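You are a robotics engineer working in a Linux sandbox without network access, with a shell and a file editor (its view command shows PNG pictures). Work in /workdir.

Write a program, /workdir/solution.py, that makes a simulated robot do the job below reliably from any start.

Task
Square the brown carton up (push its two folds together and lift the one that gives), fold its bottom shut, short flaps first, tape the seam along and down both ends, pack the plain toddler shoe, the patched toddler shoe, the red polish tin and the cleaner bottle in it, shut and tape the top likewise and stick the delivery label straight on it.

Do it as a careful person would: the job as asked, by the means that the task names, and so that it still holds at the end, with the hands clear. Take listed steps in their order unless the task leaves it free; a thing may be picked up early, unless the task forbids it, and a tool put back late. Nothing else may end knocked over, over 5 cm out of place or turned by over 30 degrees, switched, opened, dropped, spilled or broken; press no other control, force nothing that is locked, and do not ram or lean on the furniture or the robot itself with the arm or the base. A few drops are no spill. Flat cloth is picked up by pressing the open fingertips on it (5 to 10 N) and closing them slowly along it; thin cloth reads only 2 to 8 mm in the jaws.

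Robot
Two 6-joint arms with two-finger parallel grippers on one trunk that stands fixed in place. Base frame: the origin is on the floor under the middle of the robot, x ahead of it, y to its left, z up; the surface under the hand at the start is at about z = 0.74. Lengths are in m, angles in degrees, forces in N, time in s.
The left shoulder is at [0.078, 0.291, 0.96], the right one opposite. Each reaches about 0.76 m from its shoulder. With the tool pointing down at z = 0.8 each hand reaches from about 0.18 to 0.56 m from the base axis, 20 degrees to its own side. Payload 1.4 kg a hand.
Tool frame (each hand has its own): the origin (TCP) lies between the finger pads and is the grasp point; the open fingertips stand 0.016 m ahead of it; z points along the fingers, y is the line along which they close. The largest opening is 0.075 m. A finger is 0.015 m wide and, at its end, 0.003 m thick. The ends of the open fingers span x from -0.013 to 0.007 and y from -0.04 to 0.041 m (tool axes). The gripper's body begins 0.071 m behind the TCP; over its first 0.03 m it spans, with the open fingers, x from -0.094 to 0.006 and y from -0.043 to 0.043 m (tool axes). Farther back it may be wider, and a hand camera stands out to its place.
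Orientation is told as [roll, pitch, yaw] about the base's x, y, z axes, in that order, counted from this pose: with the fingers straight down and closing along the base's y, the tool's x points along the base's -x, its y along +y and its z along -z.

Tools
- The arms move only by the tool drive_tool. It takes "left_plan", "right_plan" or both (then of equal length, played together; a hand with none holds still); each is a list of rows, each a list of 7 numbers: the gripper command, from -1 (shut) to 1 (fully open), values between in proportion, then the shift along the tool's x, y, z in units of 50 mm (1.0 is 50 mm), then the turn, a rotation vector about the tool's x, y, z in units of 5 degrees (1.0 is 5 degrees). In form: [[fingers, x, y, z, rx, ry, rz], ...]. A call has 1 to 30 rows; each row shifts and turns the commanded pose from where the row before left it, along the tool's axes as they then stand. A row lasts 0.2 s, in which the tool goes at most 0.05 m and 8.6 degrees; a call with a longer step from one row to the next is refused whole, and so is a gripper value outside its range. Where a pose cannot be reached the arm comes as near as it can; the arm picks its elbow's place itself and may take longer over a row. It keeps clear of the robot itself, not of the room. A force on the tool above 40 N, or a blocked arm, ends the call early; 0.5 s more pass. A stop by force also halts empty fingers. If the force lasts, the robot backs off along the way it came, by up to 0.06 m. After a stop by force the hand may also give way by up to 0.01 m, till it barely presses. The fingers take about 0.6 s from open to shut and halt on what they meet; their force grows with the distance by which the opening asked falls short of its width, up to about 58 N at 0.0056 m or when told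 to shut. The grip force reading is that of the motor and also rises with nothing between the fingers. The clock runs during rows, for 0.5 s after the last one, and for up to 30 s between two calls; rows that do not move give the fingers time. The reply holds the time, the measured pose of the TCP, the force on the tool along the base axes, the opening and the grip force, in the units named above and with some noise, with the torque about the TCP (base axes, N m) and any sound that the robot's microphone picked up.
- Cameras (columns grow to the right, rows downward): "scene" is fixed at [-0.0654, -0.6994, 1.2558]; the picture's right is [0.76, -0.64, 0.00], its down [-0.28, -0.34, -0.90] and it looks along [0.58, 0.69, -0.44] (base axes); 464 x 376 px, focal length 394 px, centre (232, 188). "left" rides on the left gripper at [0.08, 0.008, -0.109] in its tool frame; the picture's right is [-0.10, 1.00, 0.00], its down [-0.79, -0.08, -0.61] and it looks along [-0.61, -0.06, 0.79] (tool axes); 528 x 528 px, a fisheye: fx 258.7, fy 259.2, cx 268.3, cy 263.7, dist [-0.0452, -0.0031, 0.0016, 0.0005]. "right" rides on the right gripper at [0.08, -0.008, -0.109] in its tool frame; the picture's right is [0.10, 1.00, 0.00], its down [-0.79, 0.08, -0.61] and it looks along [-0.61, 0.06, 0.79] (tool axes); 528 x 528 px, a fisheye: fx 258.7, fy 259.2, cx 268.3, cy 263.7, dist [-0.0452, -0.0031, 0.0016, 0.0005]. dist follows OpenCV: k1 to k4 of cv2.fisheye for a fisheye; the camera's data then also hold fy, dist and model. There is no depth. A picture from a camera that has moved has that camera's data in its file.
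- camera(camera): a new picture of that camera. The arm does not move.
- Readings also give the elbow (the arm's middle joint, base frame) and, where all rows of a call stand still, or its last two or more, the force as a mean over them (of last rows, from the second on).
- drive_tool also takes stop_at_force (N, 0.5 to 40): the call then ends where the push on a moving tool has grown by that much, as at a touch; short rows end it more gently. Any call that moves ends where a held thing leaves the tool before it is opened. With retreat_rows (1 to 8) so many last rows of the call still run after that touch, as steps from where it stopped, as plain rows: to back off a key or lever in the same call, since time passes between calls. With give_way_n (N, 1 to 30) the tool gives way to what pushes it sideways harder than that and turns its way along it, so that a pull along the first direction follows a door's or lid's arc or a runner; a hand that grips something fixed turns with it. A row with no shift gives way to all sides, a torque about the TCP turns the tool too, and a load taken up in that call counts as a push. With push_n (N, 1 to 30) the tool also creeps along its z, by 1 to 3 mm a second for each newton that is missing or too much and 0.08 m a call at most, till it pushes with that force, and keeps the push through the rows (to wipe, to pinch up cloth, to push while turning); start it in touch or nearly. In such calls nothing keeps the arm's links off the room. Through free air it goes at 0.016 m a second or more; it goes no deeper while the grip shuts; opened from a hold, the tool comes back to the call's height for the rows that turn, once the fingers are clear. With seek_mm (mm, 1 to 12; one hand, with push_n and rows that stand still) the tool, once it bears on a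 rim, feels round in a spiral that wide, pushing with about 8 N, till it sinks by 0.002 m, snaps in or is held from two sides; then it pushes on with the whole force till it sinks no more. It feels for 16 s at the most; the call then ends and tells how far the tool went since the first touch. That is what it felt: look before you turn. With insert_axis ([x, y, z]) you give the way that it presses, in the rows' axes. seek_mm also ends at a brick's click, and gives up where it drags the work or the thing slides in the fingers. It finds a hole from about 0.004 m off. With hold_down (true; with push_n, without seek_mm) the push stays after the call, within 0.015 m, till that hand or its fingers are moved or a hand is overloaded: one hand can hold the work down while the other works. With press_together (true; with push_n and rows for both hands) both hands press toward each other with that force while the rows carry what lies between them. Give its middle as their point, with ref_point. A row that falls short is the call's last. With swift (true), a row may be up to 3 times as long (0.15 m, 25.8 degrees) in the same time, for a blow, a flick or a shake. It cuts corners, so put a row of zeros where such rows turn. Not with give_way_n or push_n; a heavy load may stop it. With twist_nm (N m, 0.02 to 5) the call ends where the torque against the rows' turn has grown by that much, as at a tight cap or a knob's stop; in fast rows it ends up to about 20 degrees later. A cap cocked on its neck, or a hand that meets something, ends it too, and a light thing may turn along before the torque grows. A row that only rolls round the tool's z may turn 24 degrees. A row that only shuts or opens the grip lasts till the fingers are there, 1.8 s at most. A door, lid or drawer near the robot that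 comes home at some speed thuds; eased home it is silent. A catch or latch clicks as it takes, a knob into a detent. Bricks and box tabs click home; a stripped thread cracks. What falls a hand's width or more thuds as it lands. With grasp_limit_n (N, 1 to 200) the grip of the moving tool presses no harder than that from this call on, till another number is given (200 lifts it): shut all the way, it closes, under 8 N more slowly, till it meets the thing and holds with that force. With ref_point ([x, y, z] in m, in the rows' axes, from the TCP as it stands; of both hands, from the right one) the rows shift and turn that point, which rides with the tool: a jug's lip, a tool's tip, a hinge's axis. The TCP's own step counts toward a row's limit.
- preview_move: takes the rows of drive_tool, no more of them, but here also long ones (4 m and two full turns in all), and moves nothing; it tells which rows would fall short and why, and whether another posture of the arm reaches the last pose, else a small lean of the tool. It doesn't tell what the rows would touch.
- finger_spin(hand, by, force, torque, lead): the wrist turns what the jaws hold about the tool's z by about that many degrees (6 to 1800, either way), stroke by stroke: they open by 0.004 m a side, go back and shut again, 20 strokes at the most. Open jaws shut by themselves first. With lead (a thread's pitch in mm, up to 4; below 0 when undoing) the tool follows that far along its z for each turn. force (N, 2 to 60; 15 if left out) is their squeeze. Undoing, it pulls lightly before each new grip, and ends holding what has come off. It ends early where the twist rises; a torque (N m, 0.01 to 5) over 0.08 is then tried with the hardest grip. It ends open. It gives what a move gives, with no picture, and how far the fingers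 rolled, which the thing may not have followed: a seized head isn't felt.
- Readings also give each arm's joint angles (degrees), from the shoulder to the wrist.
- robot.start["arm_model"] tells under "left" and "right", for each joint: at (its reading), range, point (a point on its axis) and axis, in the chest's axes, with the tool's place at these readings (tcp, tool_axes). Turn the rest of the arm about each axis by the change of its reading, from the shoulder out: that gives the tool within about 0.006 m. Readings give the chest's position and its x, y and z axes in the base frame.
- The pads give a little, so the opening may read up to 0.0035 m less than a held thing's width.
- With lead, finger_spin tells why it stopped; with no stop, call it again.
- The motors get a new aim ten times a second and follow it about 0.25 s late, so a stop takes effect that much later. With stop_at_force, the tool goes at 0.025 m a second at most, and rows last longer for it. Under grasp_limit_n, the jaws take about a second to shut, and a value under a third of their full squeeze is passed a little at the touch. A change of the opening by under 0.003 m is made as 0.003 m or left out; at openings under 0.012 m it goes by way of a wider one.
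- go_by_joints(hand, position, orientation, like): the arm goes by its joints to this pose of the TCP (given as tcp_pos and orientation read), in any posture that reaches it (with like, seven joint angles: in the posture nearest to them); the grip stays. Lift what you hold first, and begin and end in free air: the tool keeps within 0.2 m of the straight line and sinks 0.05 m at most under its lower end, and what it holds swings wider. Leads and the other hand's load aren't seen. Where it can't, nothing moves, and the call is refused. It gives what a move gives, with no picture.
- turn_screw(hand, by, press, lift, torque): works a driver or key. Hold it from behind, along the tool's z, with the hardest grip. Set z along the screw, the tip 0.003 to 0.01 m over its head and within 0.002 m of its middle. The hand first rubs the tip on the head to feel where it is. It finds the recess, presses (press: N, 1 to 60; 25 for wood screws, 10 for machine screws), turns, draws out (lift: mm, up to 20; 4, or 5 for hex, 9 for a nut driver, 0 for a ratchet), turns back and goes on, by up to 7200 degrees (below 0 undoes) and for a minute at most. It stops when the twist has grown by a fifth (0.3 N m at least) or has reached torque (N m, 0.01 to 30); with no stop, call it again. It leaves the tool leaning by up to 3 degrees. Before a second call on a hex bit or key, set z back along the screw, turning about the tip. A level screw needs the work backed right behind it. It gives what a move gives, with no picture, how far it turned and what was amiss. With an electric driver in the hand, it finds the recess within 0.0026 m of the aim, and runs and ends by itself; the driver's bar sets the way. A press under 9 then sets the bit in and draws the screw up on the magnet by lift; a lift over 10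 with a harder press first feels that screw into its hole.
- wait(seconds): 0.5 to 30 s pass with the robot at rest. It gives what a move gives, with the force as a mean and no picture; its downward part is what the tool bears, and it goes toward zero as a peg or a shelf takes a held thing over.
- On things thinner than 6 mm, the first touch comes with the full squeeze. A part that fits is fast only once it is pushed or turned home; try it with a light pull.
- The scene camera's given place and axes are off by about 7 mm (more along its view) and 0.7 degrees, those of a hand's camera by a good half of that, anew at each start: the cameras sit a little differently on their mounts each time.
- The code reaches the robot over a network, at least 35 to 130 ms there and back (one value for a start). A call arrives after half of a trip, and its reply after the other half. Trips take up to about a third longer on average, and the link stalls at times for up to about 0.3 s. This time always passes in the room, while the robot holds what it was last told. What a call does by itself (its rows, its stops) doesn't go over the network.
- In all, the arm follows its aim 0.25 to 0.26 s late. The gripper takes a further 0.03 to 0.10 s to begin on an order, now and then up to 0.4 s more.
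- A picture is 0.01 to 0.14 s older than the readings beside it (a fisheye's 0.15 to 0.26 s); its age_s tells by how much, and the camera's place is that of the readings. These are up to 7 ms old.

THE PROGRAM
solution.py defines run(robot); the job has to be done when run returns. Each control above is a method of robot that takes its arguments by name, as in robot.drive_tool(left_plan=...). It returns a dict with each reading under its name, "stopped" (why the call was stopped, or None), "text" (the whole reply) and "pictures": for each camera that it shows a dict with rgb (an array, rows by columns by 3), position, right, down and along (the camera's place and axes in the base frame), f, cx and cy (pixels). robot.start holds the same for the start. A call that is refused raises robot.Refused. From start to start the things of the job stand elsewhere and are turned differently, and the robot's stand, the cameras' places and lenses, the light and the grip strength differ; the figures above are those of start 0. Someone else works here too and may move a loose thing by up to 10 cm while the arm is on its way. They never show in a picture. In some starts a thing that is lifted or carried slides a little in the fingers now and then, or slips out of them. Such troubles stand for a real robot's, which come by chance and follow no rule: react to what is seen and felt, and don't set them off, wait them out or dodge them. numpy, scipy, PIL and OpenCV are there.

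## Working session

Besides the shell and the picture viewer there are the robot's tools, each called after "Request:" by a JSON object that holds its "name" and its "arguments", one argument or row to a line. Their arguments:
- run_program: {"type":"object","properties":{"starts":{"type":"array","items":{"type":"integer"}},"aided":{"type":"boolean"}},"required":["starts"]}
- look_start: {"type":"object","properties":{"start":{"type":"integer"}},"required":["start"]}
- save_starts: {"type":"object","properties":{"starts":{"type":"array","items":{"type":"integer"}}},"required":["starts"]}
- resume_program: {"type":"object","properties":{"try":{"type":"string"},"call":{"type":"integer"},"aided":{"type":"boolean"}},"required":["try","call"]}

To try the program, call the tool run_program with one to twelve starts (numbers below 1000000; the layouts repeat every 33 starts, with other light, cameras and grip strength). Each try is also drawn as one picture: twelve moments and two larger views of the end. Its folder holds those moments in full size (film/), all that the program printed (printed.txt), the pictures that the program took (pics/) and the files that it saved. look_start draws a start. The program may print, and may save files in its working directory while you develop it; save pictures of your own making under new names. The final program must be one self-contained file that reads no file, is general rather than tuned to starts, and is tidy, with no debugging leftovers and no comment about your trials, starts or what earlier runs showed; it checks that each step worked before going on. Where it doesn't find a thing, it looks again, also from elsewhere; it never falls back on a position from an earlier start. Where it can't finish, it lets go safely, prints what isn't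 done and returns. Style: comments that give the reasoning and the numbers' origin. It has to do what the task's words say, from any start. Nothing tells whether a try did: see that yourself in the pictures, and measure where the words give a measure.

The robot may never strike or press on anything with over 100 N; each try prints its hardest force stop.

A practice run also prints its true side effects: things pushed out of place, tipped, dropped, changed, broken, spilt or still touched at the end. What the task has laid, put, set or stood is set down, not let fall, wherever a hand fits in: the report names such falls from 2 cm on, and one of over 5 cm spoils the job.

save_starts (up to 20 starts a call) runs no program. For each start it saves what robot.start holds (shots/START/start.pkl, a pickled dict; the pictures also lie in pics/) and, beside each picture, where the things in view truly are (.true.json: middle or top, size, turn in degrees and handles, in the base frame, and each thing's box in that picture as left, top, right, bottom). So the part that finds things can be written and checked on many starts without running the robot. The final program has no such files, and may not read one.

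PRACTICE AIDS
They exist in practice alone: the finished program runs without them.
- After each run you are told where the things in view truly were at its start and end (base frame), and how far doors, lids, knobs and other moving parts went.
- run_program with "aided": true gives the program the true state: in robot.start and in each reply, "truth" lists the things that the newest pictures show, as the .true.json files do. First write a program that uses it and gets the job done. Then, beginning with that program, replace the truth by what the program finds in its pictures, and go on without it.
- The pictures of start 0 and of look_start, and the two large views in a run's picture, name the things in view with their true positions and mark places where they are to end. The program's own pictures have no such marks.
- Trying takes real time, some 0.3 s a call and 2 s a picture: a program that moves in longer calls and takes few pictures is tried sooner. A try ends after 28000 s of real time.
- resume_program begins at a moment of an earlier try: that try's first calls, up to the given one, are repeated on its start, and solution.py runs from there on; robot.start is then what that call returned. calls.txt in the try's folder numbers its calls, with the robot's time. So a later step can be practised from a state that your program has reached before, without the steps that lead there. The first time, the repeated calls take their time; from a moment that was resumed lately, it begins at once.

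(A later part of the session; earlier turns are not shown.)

```bash
cd /workdir && cat sum.sh && ls runs | tr '\n' ' ' | tail -c 1800; echo; grep -l "cannot reach" runs/*/printed.txt; grep -h "cannot reach" runs/*/printed.txt | sort | uniq -c
```

```text
#!/bin/bash
# sum.sh runprefix: troubles, moves and end checks of each start
cd /workdir; for r in runs/$1*; do echo "$r $(grep '^==' $r/log.txt | tail -1 | cut -c1-50)"; awk '/^==/{n=$2} /TROUBLE|MOVED|^   tape|^   label|!.*(thud|leant|crack)/{print n": "$0}' $r/log.txt | sed -E 's/  +/ /g; s/\b0\././g; s/[LR]\[[^!]*//; s/; the commanded pose is now the measured one//; s/ wall \[.*//' | cut -c1-${W:-170}; done
start0 013_start0 014_start0 015_start0 016_start0 017_start0 018_start0 019_start0 020_start0 021_start0 022_start0 023_start0 024_start0 025_start0 026_start0 027_start0 028_start0 029_start0 030_start0 031_start0 032_start0 033_start0 034_start0 035_start0 036_start0 037_start0 038_start0 039_start0 040_start0 041_start0 042_start0 043_start0 044_start0 045_start0 046_start0 047_start0 048_start0 049_start0 050_start0 051_start0 052_start0 053_start0 054_start0 055_start0 056_start0 057_start0 058_start0 059_start0 060_start0 061_start0 062_start0 063_start0 064_start0 065_start0 066_start0 067_start0 068_start13 068_start15 068_start19 068_start21 068_start31 068_start7 069_start7 070_start7 071_start7 072_start7 073_start7 074_start7 075_start7 076_start7 077_start7 078_start7 079_start7 080_start7 081_start7 082_start7 083_start7 084_start7 085_start7 086_start7 087_start7 088_start7 089_start7 090_start7 091_start0 091_start1 091_start2 091_start3 091_start4 091_start5 092_start5 093_start5 094_start1 094_start2 094_start3 094_start4 094_start5 094_start6 095_start3 096_start3 097_start1 097_start4 097_start6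 097_start7 097_start8 097_start9 098_start9 099_start10 099_start11 099_start12 099_start13 099_start14 099_start15 099_start16 099_start17 099_start18 099_start19 100_start13 101_start12 101_start13 101_start18 101_start19 101_start20 101_start21 101_start22 101_start23 101_start24 101_start25 101_start3 101_start9 102_start3 103_start3 104_start3 105_start21 105_start24 105_start26 105_start27 105_start28 105_start29 105_start3 105_start30 105_start31 105_start32 105_start9 106_start26 107_start21 107_start24 107_start27 107_start28 107_start29 107_start3 107_start30 107_start31 107_start32 107_start9 108_start9 109_start9 110_start9 111_start9 112_start9 
runs/009_start0/printed.txt
runs/013_start0/printed.txt
runs/016_start0/printed.txt
runs/017_start0/printed.txt
runs/094_start6/printed.txt
runs/097_start9/printed.txt
runs/101_start21/printed.txt
runs/101_start3/printed.txt
runs/105_start21/printed.txt
runs/105_start24/printed.txt
runs/105_start26/printed.txt
runs/105_start27/printed.txt
runs/105_start28/printed.txt
runs/105_start29/printed.txt
runs/105_start3/printed.txt
runs/105_start30/printed.txt
runs/105_start31/printed.txt
runs/105_start32/printed.txt
runs/105_start9/printed.txt
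      3     raise Trouble(f"the {hand} hand cannot reach {np.round(true.p, 3)} {q}")
      1     raise Trouble(f"the {h} hand cannot reach {np.round(goal.p, 3)}")
      1 <run_path>.Trouble: the left hand cannot reach [0.483 0.008 0.876]
      1 <run_path>.Trouble: the right hand cannot reach [ 0.418 -0.591  0.969] [-44.579   44.8931  44.0977  88.7092  88.62   101.691 ]
      1 <run_path>.Trouble: the right hand cannot reach [ 0.425 -0.169  1.07 ] [ 27.8895  26.4439  51.1152  89.9182  94.9383 -57.4062]
      1 <run_path>.Trouble: the right hand cannot reach [ 0.447 -0.427  0.913] [-29.8954  53.9127  48.6865  88.0294  52.055  -26.34  ]
      1 Trying to fold the long bottom flaps: the left hand cannot reach [ 0.559 -0.017  1.011]
      1 Trying to fold the long bottom flaps: the left hand cannot reach [ 0.579 -0.012  1.011]
      1 Trying to fold the long bottom flaps: the left hand cannot reach [ 0.585 -0.016  1.011]
     44 Trying to look round: the left hand cannot reach [0.51  0.294 0.941]
      1 Trying to square the carton up: the right hand cannot reach [ 0.443 -0.515  0.808]
      1 Trying to stand it upright: the right hand cannot reach [ 0.263 -0.041  0.928]
      1 Trying to stand it upright: the right hand cannot reach [ 0.264 -0.04   0.928]
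      1 Trying to stand it upright: the right hand cannot reach [ 0.265 -0.04   0.928]
      1 Trying to tape the bottom: the right hand cannot reach [ 0.54  -0.765  0.829]
```

```bash
cd /workdir && cat fin/h_goods.py
```

```text
def tipped(place, r, corner=FINGERTIP):
    """The hand's pose with axes r that has a corner of its fingertips at a place."""
    return Pose(place - r @ corner, r)


def leaning(direction, lean):
    """Tool axes: fingers down, their ramp facing a direction, then pointing that way by `lean` degrees."""
    return rot_z(direction) @ rot(vec(0, 1, 0), -lean) @ FINGERS_DOWN


def clear_of(pose, by=0.06):
    """Where the hand comes from, and goes back to."""
    return pose.shifted(by * unit(UP - pose.r[:, 2]))


def easiest(options, merit):
    """The first option of full merit (1), else the best one, after its merit; (0, None) if none has any."""
    found = (0.0, None)
    for option in options:
        found = max(found, (merit(option), option), key=lambda f: f[0])
        if found[0] >= 1:
            break
    return found


def best(options, merit, what):
    most, found = easiest(options, merit)
    if most <= 0:
        raise Trouble(f"no way is found to {what}")
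    log("   best", what, found if not isinstance(found, Pose) and len(str(found)) < 60 else "", round(most, 2))
    return found


# How a thing is held: the hand's pose in the thing's frame, the opening to come with, the least and the most
# that the jaws read on it, and their force.
Grip = collections.namedtuple("Grip", "pose opening widths force")
PAD, PAD_TIP = vec(-0.009, 0, 0), vec(-0.003, 0, 0.011)  # the pads' middle, and their end


def shoe_grip(side, ramp, lean):
    """A shoe's sides taper, and it slips from a grip across them. So one finger goes inside and pinches the collar;
    with the hand tilted by 13 degrees, as the collar is, the shoe stays level."""
    tip = vec(-0.043 if ramp == 0 else -0.037, 0.02 * side, 0.02)
    return Grip(tipped(tip, rot(vec(1, 0, 0), 13 * side) @ leaning(ramp, lean)), 0.029, (0.0012, 0.012), 35)


def round_grip(name, direction, lean):
    """Far off, the hand leans so much that its camera nears the table: then it takes the tin with its tips, the bottle by its cap."""
    if name == "tin":
        height, width, point = (0.02, 0.058, PAD) if lean <= 52 else (0.016, 0.058, PAD_TIP)
    else:
        height, width, point = (0.05 if lean else 0.064, 0.038, PAD) if lean <= 60 else (0.08, 0.024, PAD_TIP)
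    return Grip(tipped(height * UP, leaning(direction, lean), point), 0.075, (width - 0.006, width + 0.003), 20)


# The gun is carried with the camera behind it. For taping the camera has to be on the nose's side, and the grip
# near the gun's weight, 4.5 N.
GUN_CARRY = Grip(Pose((0, 0, 0.031), leaning(0, 0)), 0.06, (0.015, 0.026), 200)
GUN_WORK = GUN_CARRY._replace(pose=Pose((0.035, 0, 0.029), leaning(180, 0)))
ROLLER, ROLLER_RADIUS = vec(0.229, -0.033, 0.029), 0.008  # as felt against the carton, with the give of the grip


def gun_grip(along, ramp, lean):
    return GUN_CARRY._replace(pose=tipped(vec(along, 0, 0.028), leaning(ramp, lean), PAD))


def all_grips(name):
    """The ways to hold a thing, the steadier ones first."""
    if name == "gun":
        ways = [(0, 20), (0, 35), (0, 48), (180, 0), (180, 15), (180, 28), (0, 0), (0, -15), (180, -20), (180, -35)]
        return [GUN_CARRY, GUN_WORK] + [gun_grip(along, *way) for along in (0, 0.03, -0.035) for way in ways]
    if "shoe" in name:
        return [shoe_grip(side, ramp, lean) for lean in (0, 10, 20, 30) for ramp in (0, 180) for side in (1, -1)]
    leans = (0, 20, 35, 45, 52, 55) if name == "tin" else (0, 20, 35, 45, 52, 60, 68, 75, -45)
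    return [round_grip(name, direction, lean) for lean in leans for direction in range(0, 360, 15 if lean < 50 else 5)]


def grip_ease(scene, hand, name, at, grip):
    pose = at @ grip.pose
    return scene.rig.ease(hand, [pose, clear_of(pose)], grip.opening, name)


def take(scene, hand, name, choose):
    """Grips a thing and lifts it; `choose` gives the grip for the place where it is found. Returns that grip."""
    rig = scene.rig
    at = scene.locate(name, hand)
    for _ in range(5):
        grip = choose(at)
        rig.fingers(**{hand: grip.opening})
        rig.travel(hand, clear_of(at @ grip.pose))
        rig.settle(hand)
        # Someone may have moved it meanwhile: go on only if it is still before the fingers.
        at = scene.locate(name, hand, [scene.look(hand)])
        pose = at @ grip.pose
        if np.linalg.norm(clear_of(pose).p - rig.goal[hand].p) < 0.012 and np.linalg.norm(turn_between(pose.r, rig.goal[hand].r)) < 10:
            break
    else:
        raise Trouble(f"the {name} does not stay in one place")
    rig.move(speed=0.05, rest=1, **{hand: [clear_of(pose), pose]})
    with contextlib.suppress(Trouble):  # the pinch may lever a shoe against the table for a moment; the grip's width decides
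        rig.fingers(rows=7, force=grip.force, **{hand: 0})
    check_grip(rig, hand, name, grip)
    scene.remove(name)
    note_held(scene, hand, name, grip)
    rig.move(speed=0.06, **{hand: pose.shifted(0.045 * UP)})
    check_grip(rig, hand, name, grip)
    return grip


def note_held(scene, hand, name, grip):
    inverse = grip.pose.inverse()
    load = Load(placed(inverse, bulk_balls(THINGS[name], Pose((0, 0, 0)))))
    if name == "gun":
        load = load._replace(weight=4.5, middle=inverse.at((0.11, 0.015, 0.029)), point=inverse.at(ROLLER))
    scene.rig.load[hand], scene.held[hand] = load, (name, grip)


def check_grip(rig, hand, name, grip):
    if not grip.widths[0] < rig.opening(hand) < grip.widths[1]:
        raise Trouble(f"the {name} is not in the {hand} hand as it should be")


def release(scene, hand, opening):
    scene.rig.load[hand], scene.held[hand] = NO_LOAD, None
    scene.rig.fingers(rows=4, **{hand: opening})


def set_down(scene, hand, to):
    rig, (name, grip) = scene.rig, scene.held[hand]
    pose = to @ grip.pose
    rig.travel(hand, pose.shifted(0.04 * UP), speed=0.15)
    rig.settle(hand)
    check_grip(rig, hand, name, grip)
    rig.move(speed=0.06, **{hand: pose.shifted(0.012 * UP)})
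    rig.load[hand] = rig.load[hand]._replace(weight=0.0)  # the table takes it over
    rig.move(speed=0.03, rest=2, **{hand: pose.shifted(0.004 * ("shoe" in name) * UP)})  # a shoe sags in the pinch
    scene.put(name, (*to.p[:2], heading(to.r[:, 0])))
    release(scene, hand, min(grip.opening, 0.022) if "shoe" in name else grip.opening)
    rig.move(speed=0.08, **{hand: clear_of(pose)})


def fits(scene, name, at, room):
    """Whether a thing can stand there: on the table, and with that much room to the other things."""
    balls = bulk_balls(THINGS[name], at)
    feet = balls[-len(balls) // 2:] if name == "gun" else balls  # the gun's handle may overhang
    return (np.all((feet[:, :2] > (scene.edge + 0.025, scene.ends[0] + 0.025)) & (feet[:, :2] < (scene.back, scene.ends[1] - 0.04)))
            and scene.rig.room(balls, "table", name) > room)


def carry_plan(scene, hand, name, at, places):
    """The ease with which a hand can take a thing from where it lies to one of these places, the grip and the place."""
    is_round, arrivals = name in ("tin", "bottle"), {}

    def arrival(grip):
        options = places
        if is_round:  # it may arrive turned any way
            options = (level(*to.p[:2], heading(to.p - arm_base(hand)) + turn - heading(-grip.pose.r[:, 0]))
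                       for to in places for turn in (0, 25, -25, 50, -50, 80, -80))
        return easiest(options, lambda to: grip_ease(scene, hand, name, to, grip))

    def merit(grip):
        ease, kind = grip_ease(scene, hand, name, at, grip), tuple(np.round(grip.pose.r[2], 3)) if is_round else id(grip)
        if ease > 0 and kind not in arrivals:
            arrivals[kind] = arrival(grip)[0]
        return min(ease, arrivals.get(kind, 0))

    ease, grip = easiest(all_grips(name), merit)
    return ease, grip, grip and arrival(grip)[1]


def carry(scene, hand, name, places):
    plans = []

    def choose(at):
        plans.append(best([carry_plan(scene, hand, name, at, places)], lambda plan: plan[0], f"carry the {name}"))
        return plans[-1][1]

    take(scene, hand, name, choose)
    set_down(scene, hand, plans[-1][2])


def places_near(at, reach, step, turns):
    """Places round one, the nearest first; 10 degrees of turn count as 1 cm."""
    steps = np.arange(-reach, reach + 1e-6, step)
    ways = sorted(itertools.product(steps, steps, turns), key=lambda w: math.hypot(w[0], w[1]) + abs(w[2]) / 1000)
    return (level(at.p[0] + x, at.p[1] + y, heading(at.r[:, 0]) + turn) for x, y, turn in ways)


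def lowering(name):
    """How the right hand packs a thing: its grips, its way down in the carton's frame, and the opening that frees it.

    The floor is 228 by 158 mm. The shoes lie along the long walls, the tin at their heels, and the bottle stands
    in the lane between them. The hand is tilted toward the robot so that the wrist's motor clears the far flap.
    """
    def way(r, *steps):
        return [tipped(vec(s, f, z), rot(vec(1, 0, 0), -tilt) @ r) for s, f, z, tilt in steps]

    directions = sorted(range(-180, 180, 15), key=lambda d: abs(d - 20))
    if name == "plain shoe":
        return [shoe_grip(-1, 0, 0)], way(leaning(0, 0), (-0.025, -0.03, 0.255, 24), (-0.005, -0.045, 0.13, 27),
                                          (-0.005, -0.058, 0.05, 27), (-0.005, -0.0645, 0.039, 27)), 0.016
    if name == "patched shoe":
        return [shoe_grip(-1, 0, 0)], way(leaning(0, 0), (-0.025, -0.005, 0.255, 10), (-0.005, 0.008, 0.13, 7),
                                          (-0.005, 0.02, 0.045, 3), (-0.005, 0.026, 0.03, 2)), 0.02
    if name == "tin":
        return [round_grip(name, d, 35) for d in directions], way(leaning(180, 35), (-0.068, 0, 0.24, 10), (-0.068, -0.002, 0.08, 10),
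                                                                  (-0.072, -0.004, 0.03, 10), (-0.078, -0.004, 0.017, 10)), 0.068
    return [round_grip(name, d, 0) for d in directions], way(leaning(180, 0), (0.004, -0.01, 0.275, 14), (0.004, 0, 0.13, 4),
                                                             (0.004, 0, 0.07, 0), (0.004, 0, 0.057, 0)), 0.052


def seen_in_carton(scene, name, at, pictures):
    """Whether the pictures show a thing about there, on the carton's floor. Its shade takes off some colour."""
    def model(x):
        return placed_looks(THINGS[name].looks, level(*x).shifted(0.008 * UP))

    x, agrees = fit(pictures, model, (*at.p[:2], heading(at.r[:, 0])), (0.008, 0.008, 8), scene.on_table, halvings=2)
    keep("packed " + name, pictures, at, x)  # dev
    log("   seen", name, "q%.2f" % agrees)
    return agrees > THINGS[name].sure / 2


def pack(scene, name):
    """The left hand can't reach into the carton, nor the right one to the goods: the table between them is the relay."""
    rig, (grips, way, opening) = scene.rig, lowering(name)
    lies = scene.at(name)

    def ease(at):
        return max(grip_ease(scene, "right", name, at, grip) for grip in grips[:7])

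    if np.all(abs(scene.carton.frame().local(lies.p)[:2]) < (LONG, SHORT)):  # it has slipped from the fingers over the carton
        if seen_in_carton(scene, name, lies, list(itertools.islice(scene.views("right", lies.p, 0.33, 85), 2))):
            return scene.remove(name)
        scene.dropped.add(name)
    if ease(scene.known(name, "right")) < 0.6 or not scene.upright(name):
        turns = (0, -15, 15, -30, 30, 45) if "shoe" in name else (0,)
        relays = (at for at in places_near(scene.spot(*RELAY), 0.06, 0.02, turns) if fits(scene, name, at, 0.02) and ease(at) > 0.8)
        relays = list(itertools.islice(relays, 60))
        hand = best(HANDS, lambda h: carry_plan(scene, h, name, scene.at(name), relays)[0] / 0.5, f"reach the {name}")
        rig.park(OTHER[hand])
        carry(scene, hand, name, relays)
    rig.park("left")
    box = scene.locate_carton("right").frame()
    grip = take(scene, "right", name, lambda at: best(grips, lambda g: grip_ease(scene, "right", name, at, g), f"grip the {name}"))
    way = [box @ pose for pose in way]
    rig.travel("right", way[0], speed=0.15)
    rig.settle("right")
    check_grip(rig, "right", name, grip)
    rig.move(speed=0.06, right=way[1:-1])
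    with contextlib.suppress(Trouble):  # it may come to rest a little early
        rig.move(speed=0.03, rest=1, right=way[-1])
    release(scene, "right", opening)
    lies = way[-1] @ grip.pose.inverse()
    scene.places[name] = vec(*lies.p[:2], heading(lies.r[:, 0]))
    rig.move(speed=0.08, right=[way[-1].shifted(-0.025 * way[-1].r[:, 2]), way[1], way[0]])
    log("   packed", peek(name, box))
    if not seen_in_carton(scene, name, lies, [scene.look("right")]):
        raise Trouble(f"the {name} is not to be seen in the carton")
```

```bash
cd /workdir && cat fin/i_carton.py
```

```text
# Where the work is done: x, y and turn, and how far from the table's edge and right end it has to be at least. These
# places lie where both arms reach; they were found by a search over the arms' joint ranges.
SQUARING = (0.425, -0.285, -93, 0.07, 0.51)
FIRST_STAND = (0.385, -0.18, 108, 0.10)
SEALING = (0.42, -0.11, None, 0.11)
TIPPING = (0.30, -0.15, 88, 0.02)
PACKING = (0.39, -0.29, 98, 0.10)
RELAY = (0.42, -0.06, 45, 0.06)
GUN_REST = (0.32, -0.66, 25)
# In the flat carton's frame: its left fold, the crease at which the lower short wall begins, and its right fold.
LEFT_FOLD, LOWER_CREASE, RIGHT_FOLD = vec(-0.205, 0, 0), vec(0.035, 0, 0), vec(0.205, 0, 0)
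TIP_EDGE = FINGERTIP + vec(0, 0.003, 0)  # of the shut right fingers, on their left side


def sliding(start, end):
    return [start.toward(end, share) for share in np.linspace(0, 1, 6)]


def fold_axes(lean, ahead):
    """In the flat carton's frame: the back of the shut fingers toward a fold, pointing to the right by `lean`."""
    return rot(vec(0, 1, 0), -lean) @ leaning(90, ahead)


def backstop(flat, ahead, out=0.0, up=0.0):
    """The left fingertips on the table at the left fold; they lean away, so that the rising wall has room."""
    return flat @ tipped(LEFT_FOLD + vec(-out, 0, up + 0.0017), fold_axes(35, ahead))


def backstop_lean(scene, flat, *but):
    return best((0, 10, 20, -10, 30), lambda k: scene.rig.ease("left", [backstop(flat, k, 0.014, up) for up in (0.004, 0.06)], 0, "carton", *but),
                "reach the left fold")


def work_room(scene):
    """The room that the carton's squaring and sealing take, as balls."""
    flat = scene.spot(*SQUARING)
    poses = [backstop(flat, backstop_lean(scene, flat, "gun", *GOODS), 0.014, up) for up in (0, 0.06)]
    blocks = [(at @ Pose((0, 0, 0.007)), vec(0.207, 0.141, 0.007)) for at in sliding(level(*scene.places["carton"]), flat)[1:]]
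    blocks += [(flat @ Pose(LEFT_FOLD, rot(vec(0, 1, 0), -135)) @ Pose((0.085, 0, 0)), vec(0.085, 0.141, 0.012)),  # the over-folded wall
               (flat @ Pose(RIGHT_FOLD + vec(0.03, 0, 0.05)), vec(0.025, 0.07, 0.05))]  # the right fingers
    blocks += [(scene.spot(*spot) @ Pose((0, 0, 0.02)), vec(0.14, 0.105, 0.02)) for spot in (FIRST_STAND, SEALING, PACKING)]
    return np.vstack([hand_balls("left", pose, 0) for pose in poses] + [block_balls(*block) for block in blocks])


def in_the_way(name, at, room, gap):
    return min(gap_to_block(room, *block) for block in bulk_blocks(THINGS[name], at)) < gap


def stroke(scene, steps, corner, leans):
    """Takes a corner of the shut right fingertips through places on the gun, each with a push."""
    rig, outward = scene.rig, heading(steps[0][0] - arm_base("right"))
    ways = ([tipped(place, leaning(outward + swing, lean), corner).pressing(push) for place, push in steps]
            for lean in leans for swing in (0, 30, -30))
    way = best(ways, lambda poses: rig.ease("right", poses, 0, "gun"), "reach the gun")
    rig.fingers(right=0)
    rig.travel("right", way[0])
    rig.settle("right")
    rig.move(speed=0.04, right=way[1:])


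def push_gun_over(scene, at):
    """The gun stands on edge: a push near the top of its roll topples it, on to its plate if there is room on that side."""
    def room(way):
        return 1 + min(scene.rig.room(bulk_balls(GUN, at.shifted(by * way)), "table", "gun") for by in (0.04, 0.08))

    way = best((-at.r[:, 2], at.r[:, 2]), room, "topple the gun")
    steps = [(at.at(ROLL) + by * way + up * UP, 0 * UP) for by, up in ((-0.07, 0.1), (-0.07, 0.035), (0.015, 0.035), (0.015, 0.08))]
    stroke(scene, steps, FINGERTIP, (0, 20, 35, 50, 65))


def drag_gun(scene, at):
    """Draws the gun, under a fingertip on its roll, to the nearest place where the hand can take it."""
    def merit(by):
        room = [scene.rig.room(bulk_balls(GUN, at.shifted(share * by)), "table", "gun") for share in (0, 0.33, 0.67, 1)]
        return (min(room) >= min(room[0], 0.01) and room[-1] > 0.02 and scene.on_table(drum(*(at.at(ROLL) + by)[:2], 0.05, (0,))).all()
                and gun_ease(scene, at.shifted(by)))

    by = best((to.p - TABLE_Z * UP for to in places_near(level(0, 0, 0), 0.24, 0.03, (0,)) if to.p[:2].any()), merit, "draw the gun near")
    top, push = at.at((0.125, 0.015, 0.029)) + 0.029 * UP, 6 * unit(by) - 12 * UP
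    stroke(scene, [(top + 0.04 * UP, 0 * UP), (top, 0 * UP), (top, -12 * UP), (top + 0.2 * by, push), (top + by, push),
                   (top + by, 0 * UP), (top + by + 0.04 * UP, 0 * UP)], EDGE_END, (33, 25, 40, 46))


def raised(at, angle):
    """The gun with its handle lifted, so that it stands on its nose at an angle."""
    nose = min(at.at(cuboid((0.2475,), (0,), (0.004, 0.054))), key=lambda corner: corner[2])
    turn = rot(cross(UP, at.r[:, 0]), angle + math.degrees(math.asin(at.r[2, 0])))
    return Pose((*nose[:2], TABLE_Z), turn) @ Pose(-nose) @ at if angle else at


def raising(scene, at, ramps=(0, 180), highs=(15, 30, 0, 45, -15)):
    """The ease with which the hand can raise the gun to 60 degrees, and how: its poses, the way that its ramp faces,
    and by how much it points toward the nose at the top."""
    def arc(ramp, high, low):
        return [tipped(raised(at, angle).at((-0.01, 0, 0.024)),
                       leaning(heading(at.r[:, 0]) + ramp, (low + (high - low) * angle / 60) * cs(ramp)[0]), PAD) for angle in (0, 15, 30, 45, 60)]

    def merit(way):
        return scene.rig.ease("right", [way[-1].shifted(0.02 * UP), way[2], way[0], clear_of(way[0])], 0.06, "gun") / 0.6

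    return easiest(((arc(*how), *how[:2]) for how in itertools.product(ramps, highs, (0, 20, -20, 35, 48))), lambda option: merit(option[0]))


def turn_gun_over(scene, at):
    """The gun lies plate up. In a pinch of 14 N it swings between the pads: so it is raised on its nose,
    gripped hard to be tilted past the upright, and let down the other way up."""
    rig, plans = scene.rig, []
    places = [to for to in places_near(level(*GUN_REST), 0.2, 0.05, range(-120, 121, 20)) if fits(scene, "gun", to, 0.015)]

    def choose(at):
        up, ramp, high = best([raising(scene, at)], lambda plan: plan[0], "raise the gun")[1]
        to = best(places, lambda to: raising(scene, to, (180 - ramp,), (60 - high,))[0], "lay the gun down")
        plans.append((at, up, to, raising(scene, to, (180 - ramp,), (60 - high,))[1][0]))
        return GUN_CARRY._replace(pose=at.inverse() @ up[0], force=14)

    take(scene, "right", "gun", choose)
    at, up, to, down = plans[-1]
    rig.load["right"] = Load(weight=2.3)  # its nose bears the rest
    rig.move(speed=0.06, rest=2, right=up[1:])
    rig.fingers(rows=6, right=0)
    note_held(scene, "right", "gun", GUN_CARRY._replace(pose=raised(at, 60).inverse() @ up[-1]))
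    rig.move(speed=0.06, right=up[-1].shifted(0.02 * UP))
    rig.travel("right", down[-1].shifted(0.02 * UP), speed=0.1)
    rig.load["right"] = Load(weight=2.3)
    rig.move(speed=0.03, rest=2, right=down[-1])
    rig.fingers(rows=6, force=14, right=0)
    rig.move(speed=0.06, rest=2, right=down[-2::-1])
    scene.put("gun", (*to.p[:2], heading(to.r[:, 0])))
    release(scene, "right", 0.06)
    rig.move(speed=0.08, right=clear_of(down[0]))


def gun_ease(scene, at):
    """How well the hand can take the gun as it lies, on its plate or the other way up."""
    if at.r[2, 2] < 0:
        return raising(scene, at)[0]
    return easiest(all_grips("gun"), lambda grip: grip_ease(scene, "right", "gun", at, grip))[0]


def right_gun(scene):
    """After a fall: finds the gun, and gets it back on to its plate and into reach."""
    for _ in range(6):
        at = scene.known("gun", "right")
        mend = push_gun_over if abs(at.r[2, 2]) < 0.9 else drag_gun if gun_ease(scene, at) < 0.4 else turn_gun_over if at.r[2, 2] < 0 else None
        if mend is None:
            return
        scene.rig.park("left")
        try:
            mend(scene, at)
        finally:
            scene.dropped.add("gun")
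    raise Trouble("the gun does not get back on to its plate")


def put_gun_down(scene):
    if scene.held["right"]:
        set_down(scene, "right", scene.rest)
    with contextlib.suppress(Trouble):  # if it has fallen, the arms had better know where it lies
        scene.known("gun", "right")


def put_gun_aside(scene):
    """The gun has to be out of the carton's room, and to lie so that the hand can take it for taping."""
    def suits(at, slack):
        return (grip_ease(scene, "right", "gun", at, GUN_WORK) > 0.6 + 15 * slack and not in_the_way("gun", at, scene.room, 0.012 + slack)
                and fits(scene, "gun", at, 0.008 + slack))

    if scene.home is None:
        scene.home, scene.room = scene.at("gun"), work_room(scene)
    put_gun_down(scene)
    right_gun(scene)
    if not suits(scene.at("gun"), 0):
        places = (at for slack in (0.014, 0.005) for at in places_near(level(*GUN_REST), 0.18, 0.02, range(-30, 31, 10)) if suits(at, slack))
        carry(scene, "right", "gun", list(itertools.islice(places, 10)))
    scene.rest = scene.at("gun")


def put_goods_aside(scene):
    scene.rig.park("right")
    for name in GOODS:
        at = scene.known(name, "left")
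        if in_the_way(name, at, scene.room, 0.012):
            turns = range(-90, 91, 30) if "shoe" in name else (0,)
            places = (to for to in places_near(level(*scene.places[name]), 0.4, 0.025, turns) if math.dist(to.p[:2], arm_base("left")[:2]) < 0.56
                      and fits(scene, name, to, 0.03) and not in_the_way(name, to, scene.room, 0.025))
            carry(scene, "left", name, list(itertools.islice(places, 40)))
    scene.rig.park("left")


def slide_flat(scene):
    """Drags the flat carton to its place under both hands' fingertips; only the pads' corners have any friction."""
    rig, to = scene.rig, scene.spot(*SQUARING)
    for leans in ((33, 25, 40, 48), (33, 25, 40, 48), (25, 33, 40, 48), (20, 28, 40, 48)):  # from about 45 on, the pads lift off
        flat = scene.locate("carton", "right")
        if np.linalg.norm(flat.p - to.p) < 0.015 and abs(heading(to.r.T @ flat.r[:, 0])) < 5:
            return
        way = sliding(flat, to)

        def finger(h, at, up=0.0, push=vec(0, 0, 0), how=None):
            lean, swing = how or hold[h]
            place = at.at((-0.155, 0, 0.009 + up) if h == "left" else (0.12, 0, 0.011 + up))
            return tipped(place, leaning(heading(place - arm_base(h)) - SIDE[h] * swing, lean), EDGE_END).pressing(push)

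        def merit(h, how):
            # Steep fingers that point the way they go would wedge themselves against the friction of 0.4.
            along = finger(h, flat, how=how).r[:, 2]
            free = math.sqrt(1 - along[2] ** 2) + 0.4 * along[2] * unit(along * vec(1, 1, 0)) @ ahead[h]
            return min(free / 0.4, rig.ease(h, [finger(h, at, how=how) for at in way], 0, "carton"))

        ahead = {h: unit(finger(h, to, how=(0, 0)).p - finger(h, flat, how=(0, 0)).p) for h in HANDS}
        hold = {h: best(itertools.product(leans, (0, 40, -40, 80)), functools.partial(merit, h), "reach the flat carton") for h in HANDS}
        rig.fingers(left=0, right=0)
        rig.approach(**{h: finger(h, flat, 0.04) for h in HANDS})
        rig.settle(*HANDS)
        rig.move(speed=0.05, **{h: [finger(h, flat), finger(h, flat, 0, -6 * UP)] for h in HANDS})
        # The soft wrists trail by the drag, some 3 N each, so they are led by that.
        rig.move(speed=0.04, rest=2, **{h: [finger(h, at, 0, 2.5 * ahead[h] - 6 * UP) for at in way[1:]] for h in HANDS})
        rig.move(speed=0.06, **{h: [finger(h, to), finger(h, to, 0.05)] for h in HANDS})
        scene.put("carton", (*to.p[:2], heading(to.r[:, 0])))
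        rig.park("left")
    raise Trouble("the flat carton does not follow the fingers")


def feel_table(rig, hand):
    """Tells the slanting fingertips, 12 mm above the table, to go 4 mm into it: some 15 N. Returns by how much its
    height was misjudged. A stop on force would not do, for the joints' friction sets that off in free air."""
    start = rig.goal[hand]
    rig.move(speed=0.012, rest=1, **{hand: start.shifted(-0.016 * UP)})
    off = rig.pose(hand).at(FINGERTIP)[2] - start.at(FINGERTIP)[2] + 0.012
    rig.move(speed=0.05, rest=1, **{hand: start})
    log("   table", hand, round(off, 4))
    return np.clip(off, -0.003, 0.003)


def square_up(scene):
    """The left fingertips back the left fold; the right ones push the right fold toward it and lift it."""
    rig, flat = scene.rig, level(*scene.places["carton"])
    ahead = backstop_lean(scene, flat)

    def fold(angle):
        """The right fold's crease when the walls stand at an angle, and the line to it from the left fold."""
        place = LOWER_CREASE + 2 * SHORT * vec(cs(angle)[0], 0, cs(angle)[1])
        return place + found, unit(place - LEFT_FOLD)

    def on_edge(angle, push=0.0, out=0.0):
        """The fingertips' edge, for they alone have friction, on that crease."""
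        place, line = fold(angle)
        r = fold_axes(np.interp(angle, (50, 75), (-25, -10)), 4)
        return (flat @ tipped(place + out * line, r, TIP_EDGE)).pressing(-push * flat.r @ line)

    def on_corner(angle, push=0.0, out=0.0):
        """The fingers' slippery back on the raised fold, 20 mm from their tips; it tapers by 12 degrees. At first it
        pushes toward the left fold, later so steeply that the table's friction alone holds the carton."""
        place, line = fold(angle)
        slope = max(math.degrees(math.asin(line[2])), np.interp(angle, (60, 92, 115, 135), (0, 63, 63, 55)))
        r = fold_axes(slope - 12, np.interp(angle, (20, 80), (4, 18)))
        away = vec(cs(slope)[0], 0, cs(slope)[1])
        return (flat @ tipped(place + (0.011 + out) * away + 0.02 * r[:, 2], r)).pressing(-push * flat.r @ away)

    def behind(push=0.0, out=0.0, up=-0.003):
        return backstop(flat, ahead, out, up + off["left"]).pressing(0.6 * push * flat.r[:, 0])

    def squeeze(finger, *steps):
        """Returns how far apart the two hands' fingertips are then."""
        rig.move(speed=0.035, rest=3, right=[finger(*step) for step in steps], left=[behind(step[1]) for step in steps])
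        watch(steps[-1], round(np.linalg.norm(rig.pose("right").at(FINGERTIP) - rig.pose("left").at(FINGERTIP)), 3))  # dev
        return np.linalg.norm(rig.pose("right").at(FINGERTIP) - rig.pose("left").at(FINGERTIP))

    rig.fingers(left=0, right=0)
    beside = {"left": backstop(flat, ahead, 0.014, 0.012), "right": flat @ tipped(RIGHT_FOLD + vec(0.02, 0, 0.0133), fold_axes(-25, 4))}
    rig.approach(**{h: beside[h].shifted(0.04 * UP) for h in HANDS})
    rig.move(speed=0.06, **beside)
    rig.settle(*HANDS)
    off = {h: feel_table(rig, h) for h in HANDS}
    rig.move(speed=0.03, left=[behind(0, 0.014), behind()])
    # The push has a lever only within 2.5 mm of the crease, which lies 10 mm above the table. The soft wrist
    # lets the tips sink as they meet the fold, so the height is corrected by where they have got to.
    found = (0.008 + off["right"]) * UP
    for _ in range(6):
        rig.move(speed=0.025, rest=1, right=[on_edge(2, 0, 0.006), on_edge(2, 0, -0.018)])
        x, _, z = flat.local(rig.pose("right").at(TIP_EDGE)) - off["right"] * UP
        log("   edge", round(x, 4), round(z, 4))
        if abs(z - 0.01) < 0.0012:
            break
        rig.move(speed=0.04, right=on_edge(2, 0, 0.006))
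        found = found + (0.01 - z) * UP
    # Once the carton is off the table, its weight no longer holds it flat, and the folds give at about 12 N.
    rig.move(speed=0.03, right=on_edge(12, 1, -0.018))
    found = vec(x - RIGHT_FOLD[0], 0, 0.004 + off["right"])
    if squeeze(on_edge, (12, 5)) < 0.395:
        raise Trouble("the fingertips have slipped off a fold")
    if abs(squeeze(on_edge, (14, 17), (16, 17), (25, 13), (40, 8), (55, 5), (72, 3)) - 0.34) > 0.018:
        raise Trouble("the fold has not risen with the fingers")
    # That leaves the fold some 5 cm high, for a better hold. The creases keep only about 0.6 of a fold, so the
    # wall is then taken on to its stop at 135 degrees.
    rig.move(speed=0.05, left=behind(), right=[on_edge(65), on_edge(50, 0, 0.01), on_edge(35, 0, 0.03), on_edge(20, 0, 0.035), on_corner(11, 0, 0.025)])
    watch("back")  # dev
    squeeze(on_corner, (11, 0), (20, 6), (35, 5), (50, 4), (60, 3), (76, 2), (84, 2), (92, 2), (95, 2))
    rig.move(speed=0.08, left=[behind(0, 0.03, 0.03), behind(0, 0.11, 0.16)])
    watch(95)  # dev
    rig.move(speed=0.04, rest=2, right=[on_corner(105, 1.5), on_corner(115, 1.5), on_corner(135, 1.5), on_corner(139, 3)])
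    watch(141)  # dev
    rig.wait(12)  # the creases creep, which is worth 15 degrees
    rig.move(speed=0.05, right=[on_corner(angle) for angle in (135, 115, 105, 92)] + [on_corner(88, 0, 0.015), on_corner(88, 0, 0.04)])
    watch("end")  # dev
    middle = flat.at((LEFT_FOLD + LOWER_CREASE) / 2)
    scene.set_carton(Carton((*middle[:2], heading(-flat.r[:, 0])), True, OPEN, OPEN))
    rig.park("left")
    if abs(scene.locate_carton("right", shear_step=4).shear) > 20:
        raise Trouble("the carton has not stayed square")


def on_the_way(before, after):
    """The carton in either posture, at several places between the two."""
    return [carton.at(before.place + share * (after.place - before.place) + (x, 0, 0))
            for carton in (before, after) for share in (0, 0.5, 1) for x in (-0.06, 0, 0.06)]


def stand_up(scene, spot):
    """Stands the lying carton on its far end: the right hand pinches the upper flap at the near end and lifts it."""
    rig, carton, to = scene.rig, scene.carton, scene.spot(*spot)
    if not carton.lying:  # it has dropped on to its feet
        return shift(scene, spot)
    standing = Carton((*to.p[:2], heading(to.r[:, 0])), False, carton.lower, carton.upper)
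    tube = Pose(carton.walls().p, rot_z(carton.place[2] - 90))  # x runs away from the robot
    edge = vec(carton.below, 0, -OUTSIDE[1])  # that it rolls on
    start, end = Pose(tube.at(edge), tube.r), to @ Pose((0, OUTSIDE[1], 0), rot_z(-90))

    def pinch(skew, angle, share=1.0, lift=0.0, bend=0.0):
        at = start.toward(end, share).shifted(lift * UP) @ Pose((0, 0, 0), rot(vec(0, 1, 0), angle)) @ Pose(-edge)
        jaws = Pose((0.014 - FLAP, 0, 0), tool_axes(vec(cs(skew)[0], cs(skew)[1], 0), vec(0, -1, 0)))
        bent, straight = (at @ Pose((-WALL, 0, SHORT + 0.002), rot(vec(0, 1, 0), b)) @ jaws for b in (bend, 0))
        return bent if 0 < angle < 70 else Pose(straight.p, bent.r)

    # It hangs from the flap at 56 degrees, and is carried so. The flap's bend, which springs back, spares the wrist.
    way = ((0, 0, 0, 15), (8, 0, 0, 15), (25, 0.2, 0, 15), (42, 0.55, 0.005, 10), (56, 0.9, 0.015, 3), (56, 1, 0.015, 0),
           (58, 1, 0, 0), (70, 1, 0, -4), (80, 1, 0, -9), (90, 1, 0, -18))

    def merit(skew):
        return 0.5 + margin("right", pinch(skew, *way[0]) @ Pose((0, 0, -0.045)), *(pinch(skew, *step) for step in way)) / 12

    skew = best((-8, 0, 8, -16, 16, 24, -24, 32, 40), merit, "stand the carton up")
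    way, away = [pinch(skew, *step) for step in way], pinch(skew, 90, 1, 0, -32) @ Pose((0, 0, -0.045))
    rig.fingers(right=0.05)
    rig.travel("right", way[0] @ Pose((0, 0, -0.045)))
    rig.settle("right")
    rig.move(speed=0.06, right=way[0])
    rig.fingers(rows=4, right=0)
    check_flap(rig)
    rig.load["right"], scene.outcomes = Load(weight=1.3), on_the_way(carton, standing)
    rig.move(speed=0.08, spin=25, rest=1, right=way[1:-2])
    rig.load["right"] = NO_LOAD
    rig.fingers(right=0.012)  # past its balance it settles by itself, between loose fingers
    rig.move(speed=0.06, spin=25, rest=1, right=way[-2:])
    rig.fingers(right=0.04)
    rig.move(speed=0.08, right=away)
    scene.set_carton(standing)
    scene.outcomes = []
    scene.locate_carton("right", shear_step=3 * (carton.lower == OPEN))


def check_flap(rig):
    if not 0.001 < rig.opening("right") < 0.008:
        raise Trouble("the flap is not between the fingers")


def shift(scene, spot):
    """Moves the standing carton by its near long flap."""
    rig, to = scene.rig, scene.spot(*spot)
    for _ in range(3):
        carton = scene.carton
        box = carton.frame()
        if np.linalg.norm(box.p - to.p) < 0.012 and abs(heading(to.r.T @ box.r[:, 0])) < 4:
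            return

        def pinch(at, lean, up=0.0):
            # Higher up, the wrist can't point straight down.
            return at @ Pose((0, SHORT + 0.001, carton.height() - 0.023 + up), rot(vec(1, 0, 0), -250 * up) @ leaning(180, lean))

        lean = best((0, 10, 20, 30, -10, 40), lambda k: 0.5 + margin("right", pinch(box, k), pinch(to, k)) / 10,
                    "reach the near flap")
        rig.fingers(right=0.05)
        rig.travel("right", pinch(box, lean, 0.05))
        rig.move(speed=0.08, right=pinch(box, lean))
        rig.settle("right")
        rig.fingers(rows=4, right=0)
        check_flap(rig)
        rig.move(speed=0.05, spin=20, right=[pinch(at, lean, 0.005) for at in sliding(box, to)])
        rig.settle("right")
        rig.move(speed=0.05, right=pinch(to, lean))
        rig.fingers(right=0.04)
        rig.move(speed=0.08, right=pinch(to, lean, 0.05))
        scene.set_carton(carton.at((*to.p[:2], heading(to.r[:, 0]))))
        scene.locate_carton("right")


def tip_over(scene):
    """Lays the standing carton down, its open end toward the robot.

    Each hand's pads straddle an end wall's upper edge near the front, and make a pivot that it swings on.
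    """
    rig, carton, edge = scene.rig, scene.locate_carton("right"), scene.spot(*TIPPING)
    if carton.lying:  # it has dropped that way
        return
    lying = Carton((*edge.at((0, -carton.below - 0.008, 0))[:2], heading(edge.r[:, 0])), True, SHUT, OPEN)
    far, high = OUTSIDE[1] + 0.066, carton.height() - 0.022  # the pivot, from the edge that the carton rolls on

    def pivot(angle):
        # Lifted, it hangs at 58 degrees; till then it is free to be carried to where it is to lie.
        c, s = cs(max(angle, 50))
        at = (carton.frame() @ Pose((0, 0.066, 0))).toward(edge @ Pose((0, far * c - high * s, 0)), min(angle / 45, 1))
        return at.shifted((high * cs(angle)[0] + far * cs(angle)[1] + np.interp(angle, (0, 45, 55), (0, 0.008, 0))) * UP)

    def pad(h, at, ahead, gap=0.0, push=0.0):
        inward = -SIDE[h] * at.r[:, 0]
        along = inward * (0.85 if h == "left" else 0.75) - UP - at.r[:, 1] * ahead
        r = rot_z(-0.35 * (heading(at.r[:, 0]) - 90)) @ tool_axes(along, at.r[:, 1])
        corner = max((vec(x, -0.0375 * np.sign(r[:, 1] @ inward), 0.016) for x in (-0.008, 0.001)), key=lambda c: r @ c @ inward)
        return tipped(at.p - inward * (OUTSIDE[0] + gap), r, corner).pressing(push * inward)

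    way = [pivot(angle) for angle in (0, 10, 20, 30, 40, 45, 50, 55, 62, 70, 80, 90)]
    ahead = {h: best(options, lambda k: 0.3 + margin(h, *(pad(h, at, k) for at in way)) / 10, "reach the carton's ends")
             for h, options in (("left", (0.25, 0.5, 0.75, 0.0)), ("right", (1.0, 0.75, 1.25, 0.5)))}
    rig.fingers(left=0.075, right=0.075)
    rig.approach(**{h: pad(h, way[0], ahead[h], 0.025).shifted(0.015 * UP) for h in HANDS})
    rig.move(speed=0.05, **{h: pad(h, way[0], ahead[h], 0.015) for h in HANDS})
    rig.settle(*HANDS)
    rig.move(speed=0.03, rest=2, **{h: [pad(h, way[0], ahead[h], 0, push) for push in (0, 8)] for h in HANDS})
    scene.outcomes = on_the_way(carton, lying)
    rig.heard.clear()
    rig.move(speed=0.05, spin=25, rest=2, **{h: [pad(h, at, ahead[h], 0, 8) for at in way[1:]] for h in HANDS})
    rig.move(speed=0.04, **{h: [pad(h, way[-1], ahead[h]), pad(h, way[-1], ahead[h], 0.03).shifted(0.015 * UP)] for h in HANDS})
    if rig.heard["thud"]:
        raise Trouble("the carton has slipped from between the hands")
    scene.set_carton(lying)
    scene.outcomes = []
    rig.park("left")
    scene.locate_carton("right")
```

```bash
cd /workdir && cat dev/spy.py | cut -c1-220; cat dev/drypatch.py | cut -c1-200
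```

```text
# ---- development only ----
import pickle, zlib, time, traceback
np.set_printoptions(precision=4, suppress=True, linewidth=200)
LOG = open("log.txt", "w"); STATES = {}; SPY = None
def log(*a): print(*a, file=LOG, flush=True)
def flat(x):
    n = type(x).__name__
    if n in ("Load", "Grip", "Thing"): return {"__nt": n, "v": [flat(v) for v in x]}
    if n in ("Pose", "Arm", "Carton", "Rig", "Scene"): return {"__cls": n, "v": {k: flat(v) for k, v in x.__dict__.items() if k not in ("robot", "reply", "heard")}}
    if isinstance(x, dict): return {k: flat(v) for k, v in x.items()}
    if isinstance(x, (list, tuple)): return type(x)(flat(v) for v in x)
    return x
def unflat(x):
    if isinstance(x, dict) and "__nt" in x: return globals()[x["__nt"]](*[unflat(v) for v in x["v"]])
    if isinstance(x, dict) and "__cls" in x:
        o = object.__new__(globals()[x["__cls"]]); o.__dict__.update(unflat(x["v"])); return o
    if isinstance(x, dict): return {k: unflat(v) for k, v in x.items()}
    if isinstance(x, (list, tuple)): return type(x)(unflat(v) for v in x)
    return x
TAKEN = {"label"}
class Spy:
    def __init__(s, robot):
        s.robot, s.start, s.Refused, s.n, s.truth, s.now, s.rig, s.said = robot, robot.start, robot.Refused, 0, {}, {}, None, ""
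        s.note(robot.start)
    def note(s, r):
        if r.get("truth"):
            s.now = {t["name"].replace("brown carton ", ""): t for t in r["truth"]}
            for n, t in s.now.items():
                if n in s.truth and "flap" not in n and "wall" not in n and "inside" not in n and "cone" not in n and "centre" in t and n != "brown carton":
                    mine = next((k for k, v in dict(TRUE, gun="red tape gun").items() if v == n), None)
                    d = np.subtract(t["centre"], s.truth[n]["centre"])
                    if np.linalg.norm(d[:2]) > 0.008 and not (mine in TAKEN): log("   MOVED", n, np.round(1000 * d), "tilt", t.get("tilt"))
                    if mine in TAKEN and not any(v and v[0] == mine for v in s.scene.held.values()) and mine != "label": TAKEN.discard(mine)
            s.truth.update(s.now)
        if s.rig: TAKEN.update(v[0] for v in s.scene.held.values() if v); TAKEN.update(GOODS if max(v[1] for v in STATES.values() or [(0, 0)]) > 17 else ())
    def angles(s):
        return " ".join("%s=%.0f" % ("".join(w[:2] if i == 0 else w[0] for i, w in enumerate(n.split())), t["now"]) for n, t in sorted(s.now.items()) if "now" in t and abs(t["now"]) > 3 and n not in ("back wall", "right 
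    def __getattr__(s, name):
        def call(**k):
            r = getattr(s.robot, name)(**k); s.n += 1; s.note(r)
            if name == "camera":
                log("#%d cam %s" % (s.n, k["camera"]), s.angles() if s.angles() != s.said else ""); s.said = s.angles()
            elif name != "wait":
                t = "#%d" % s.n
                for h in HANDS:
                    if h + "_plan" in k and s.rig:
                        t += " %s%s F%s o%.0f e%s" % (h[0].upper(), np.round(1000 * np.array(r[h + "_tcp_pos"])).astype(int).tolist(), np.round(r[h + "_ft_force"]).astype(int).tolist(), r[h + "_opening"] * 1000,
                                                      np.round((r[h + "_tcp_pos"] - s.rig.aim[h].p) * 1000).astype(int).tolist())
                extra = [l for l in r["text"].split("\n") if not l.startswith(("clock", "left_", "right_", "chest", "left joints", "right joints", "truth"))]
                log(t.replace(", ", ","), *["!" + e[:150] for e in extra if e])
            return r
        return call
def spied(robot):
    global SPY
    SPY = Spy(robot)
    if RESUME: SPY.start = dict(SPY.start, pictures={h: dict(rgb=0, right=[1,0,0], down=[0,1,0], along=[0,0,1], position=[0,0,0], f=1, fy=1, cx=1, cy=1, dist=[0]) for h in HANDS})
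    return SPY
def resumed(scene):
    rig = scene.rig; done = 0
    if RESUME:
        SPY.n, done, blob = RESUME; old = unflat(pickle.loads(zlib.decompress(blob)))
        fresh = dict(rig.blocks); rig.__dict__.update(old.__dict__.pop("rig").__dict__); scene.__dict__.update(old.__dict__); rig.blocks.update(fresh)
        if "shapes" not in old.__dict__:
            done = done + (done > 7) + (done > 9) + (done > 18) + (done > 20)
            if scene.home is not None:
                keep_ = dict(rig.blocks); scene.remove("carton"); scene.room = work_room(scene); rig.blocks = keep_
        if "ends" not in old.__dict__: y = table_grid(CELL)[scene.free][:, 1]; scene.ends = (y.min(), y.max())
        if "wall" not in rig.blocks: rig.blocks["wall"] = wall_at(table_grid(CELL)[scene.free][:, 1].max() + 0.045)
    SPY.rig = rig; SPY.scene = scene; SPY.first = done
    return done
def checkpoint(scene, done):
    log("== %d %s  call %d t%.0f cpu%.0f" % (done, STEPS[done][0], SPY.n, scene.rig.reply["clock"], time.process_time()))
    STATES[SPY.n] = (SPY.n, done, zlib.compress(pickle.dumps(flat(scene)))); pickle.dump(STATES, open("states.pkl", "wb"))
    if done == UNTIL and "dev_end" in globals(): dev_end(scene)
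    return done == UNTIL
def halted(scene, trouble):
    log("TROUBLE", trouble, "|", " < ".join(f.name for f in traceback.extract_tb(trouble.__traceback__)[:0:-1] if f.name[0] != "<"))
    if not DRY:
        for c in ("scene", "left", "right"): SPY.camera(camera=c)
    return HALT
TRUE = {"plain shoe": "plain toddler shoe", "patched shoe": "patched toddler shoe", "tin": "red polish tin", "bottle": "cleaner bottle", "label": "delivery label"}
def true_place(name):
    T = SPY.now
    if name in TRUE and TRUE[name] in T: t = T[TRUE[name]]; return vec(*t["centre"][:2], t["yaw"] + 90), t["centre"][2], t.get("tilt", 0)
    if name == "gun" and "red tape gun" in T: t = T["red tape gun"]; return vec(*t["handles"][0][:2], t["yaw"]), t["handles"][0][2], t.get("tilt", 0)
    if name == "carton" and "brown carton" in T:
        t = T["brown carton"]; e = vec(*cs(t["yaw"])); return vec(*(t["centre"][:2] + 0.085 * e), t["yaw"]), 0, 0
    if name == "box" and "brown carton" in T and "back wall" in T:
        return vec(*(np.add(T["brown carton"]["centre"], T["back wall"]["centre"]) / 2)[:2], T["brown carton"]["yaw"]), 0, 0
def compare(name, x):
    if x is None: return None
    x = x.place if name == "box" else x; t = true_place(name); out = "%.3f %.3f %.0f" % tuple(x)
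    if t is None: return out
    d = x - t[0]; turn = 0 if name in ("tin", "bottle") else (d[2] + 90) % 180 - 90 if name == "box" else wrap(d[2])
    return out + " off %.0f %.0f %.0f" % (*d[:2] * 1000, turn) + (" tilt %s" % t[2] if t[2] > 3 else "")
def peek(name, frame):
    if not SPY.truth or DRY: return ""
    SPY.camera(camera="right"); t = true_place(name)
    return name if t is None else "%s %s turn %.0f tilt %s" % (name, np.round(1000 * frame.local((*t[0][:2], t[1]))), wrap(t[0][2] - heading(frame.r[:, 0])), t[2])
DRY = False
def watch(*what):
    if not SPY.truth or DRY: return
    SPY.camera(camera="scene"); t = SPY.now.get("brown carton")
    if t: log("   watch", *what, np.round(1000 * np.array(t["centre"])).astype(int).tolist(), "y%.0f t%s" % (t["yaw"], t.get("tilt", 0)))
def keep(name, pictures, guess, x):
    if DRY or not KEEP: return
    pics = [dict(rgb=cv2.imencode(".png", p.rgb)[1], pose=flat(p.pose), f=p.f, c=p.c, angles=p.angles, radii=p.radii, colours={k: np.packbits(v) for k, v in p.colours.items()}) for p in pictures]
    pickle.dump(dict(name=name, pics=pics, guess=flat(guess), x=x, truth=SPY.now, free=SPY.scene.free), open("fit_%03d_%s.pkl" % (SPY.n, name.replace(" ", "_")), "wb"))
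KEEP = True
def felt(rig, hand):
    q, load = rig.joints(hand), rig.load[hand]
    lag = joints_for(hand, rig.aim[hand]) - q - give_under(hand, q, load.middle, load.weight * UP) - rig.trim[hand]
    G = np.array([give_under(hand, q, load.point, e) for e in np.eye(3)]).T
    W = vec(0.1, 0.1, 0.1, 1, 1, 1) * JOINT_STIFFNESS
    return np.linalg.lstsq(G * W[:, None], lag * W, rcond=None)[0]
def true_box(box):
    if not SPY.truth or DRY: return ""
    SPY.camera(camera="scene"); t = SPY.now.get("brown carton")
    return "" if not t else "wall %s y%.0f t%s" % (np.round(1000 * box.local(t["centre"])).astype(int).tolist(), wrap(t["yaw"] - heading(box.r[:, 0])), t.get("tilt"))
def tips(box, **corner):
    rig = SPY.rig
    out = " ".join("%s%s" % (h[0].upper(), np.round(1000 * box.local(rig.pose(h).at(c))).astype(int).tolist()) for h, c in corner.items())
    if not SPY.truth or DRY: return out
    SPY.camera(camera="scene"); t = true_place("box")
    w = SPY.now.get("brown carton")
    return out + (" box %s" % np.round(1000 * box.local((*t[0][:2], TABLE_Z))[:2]).astype(int).tolist() if t else "") + (" y%.1f t%s" % ((w["yaw"] - heading(box.r[:, 0]) + 90) % 180 - 90, w.get("tilt")) if w else "")

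see_label = lambda scene, frame: Pose((0, 0, 0))
```

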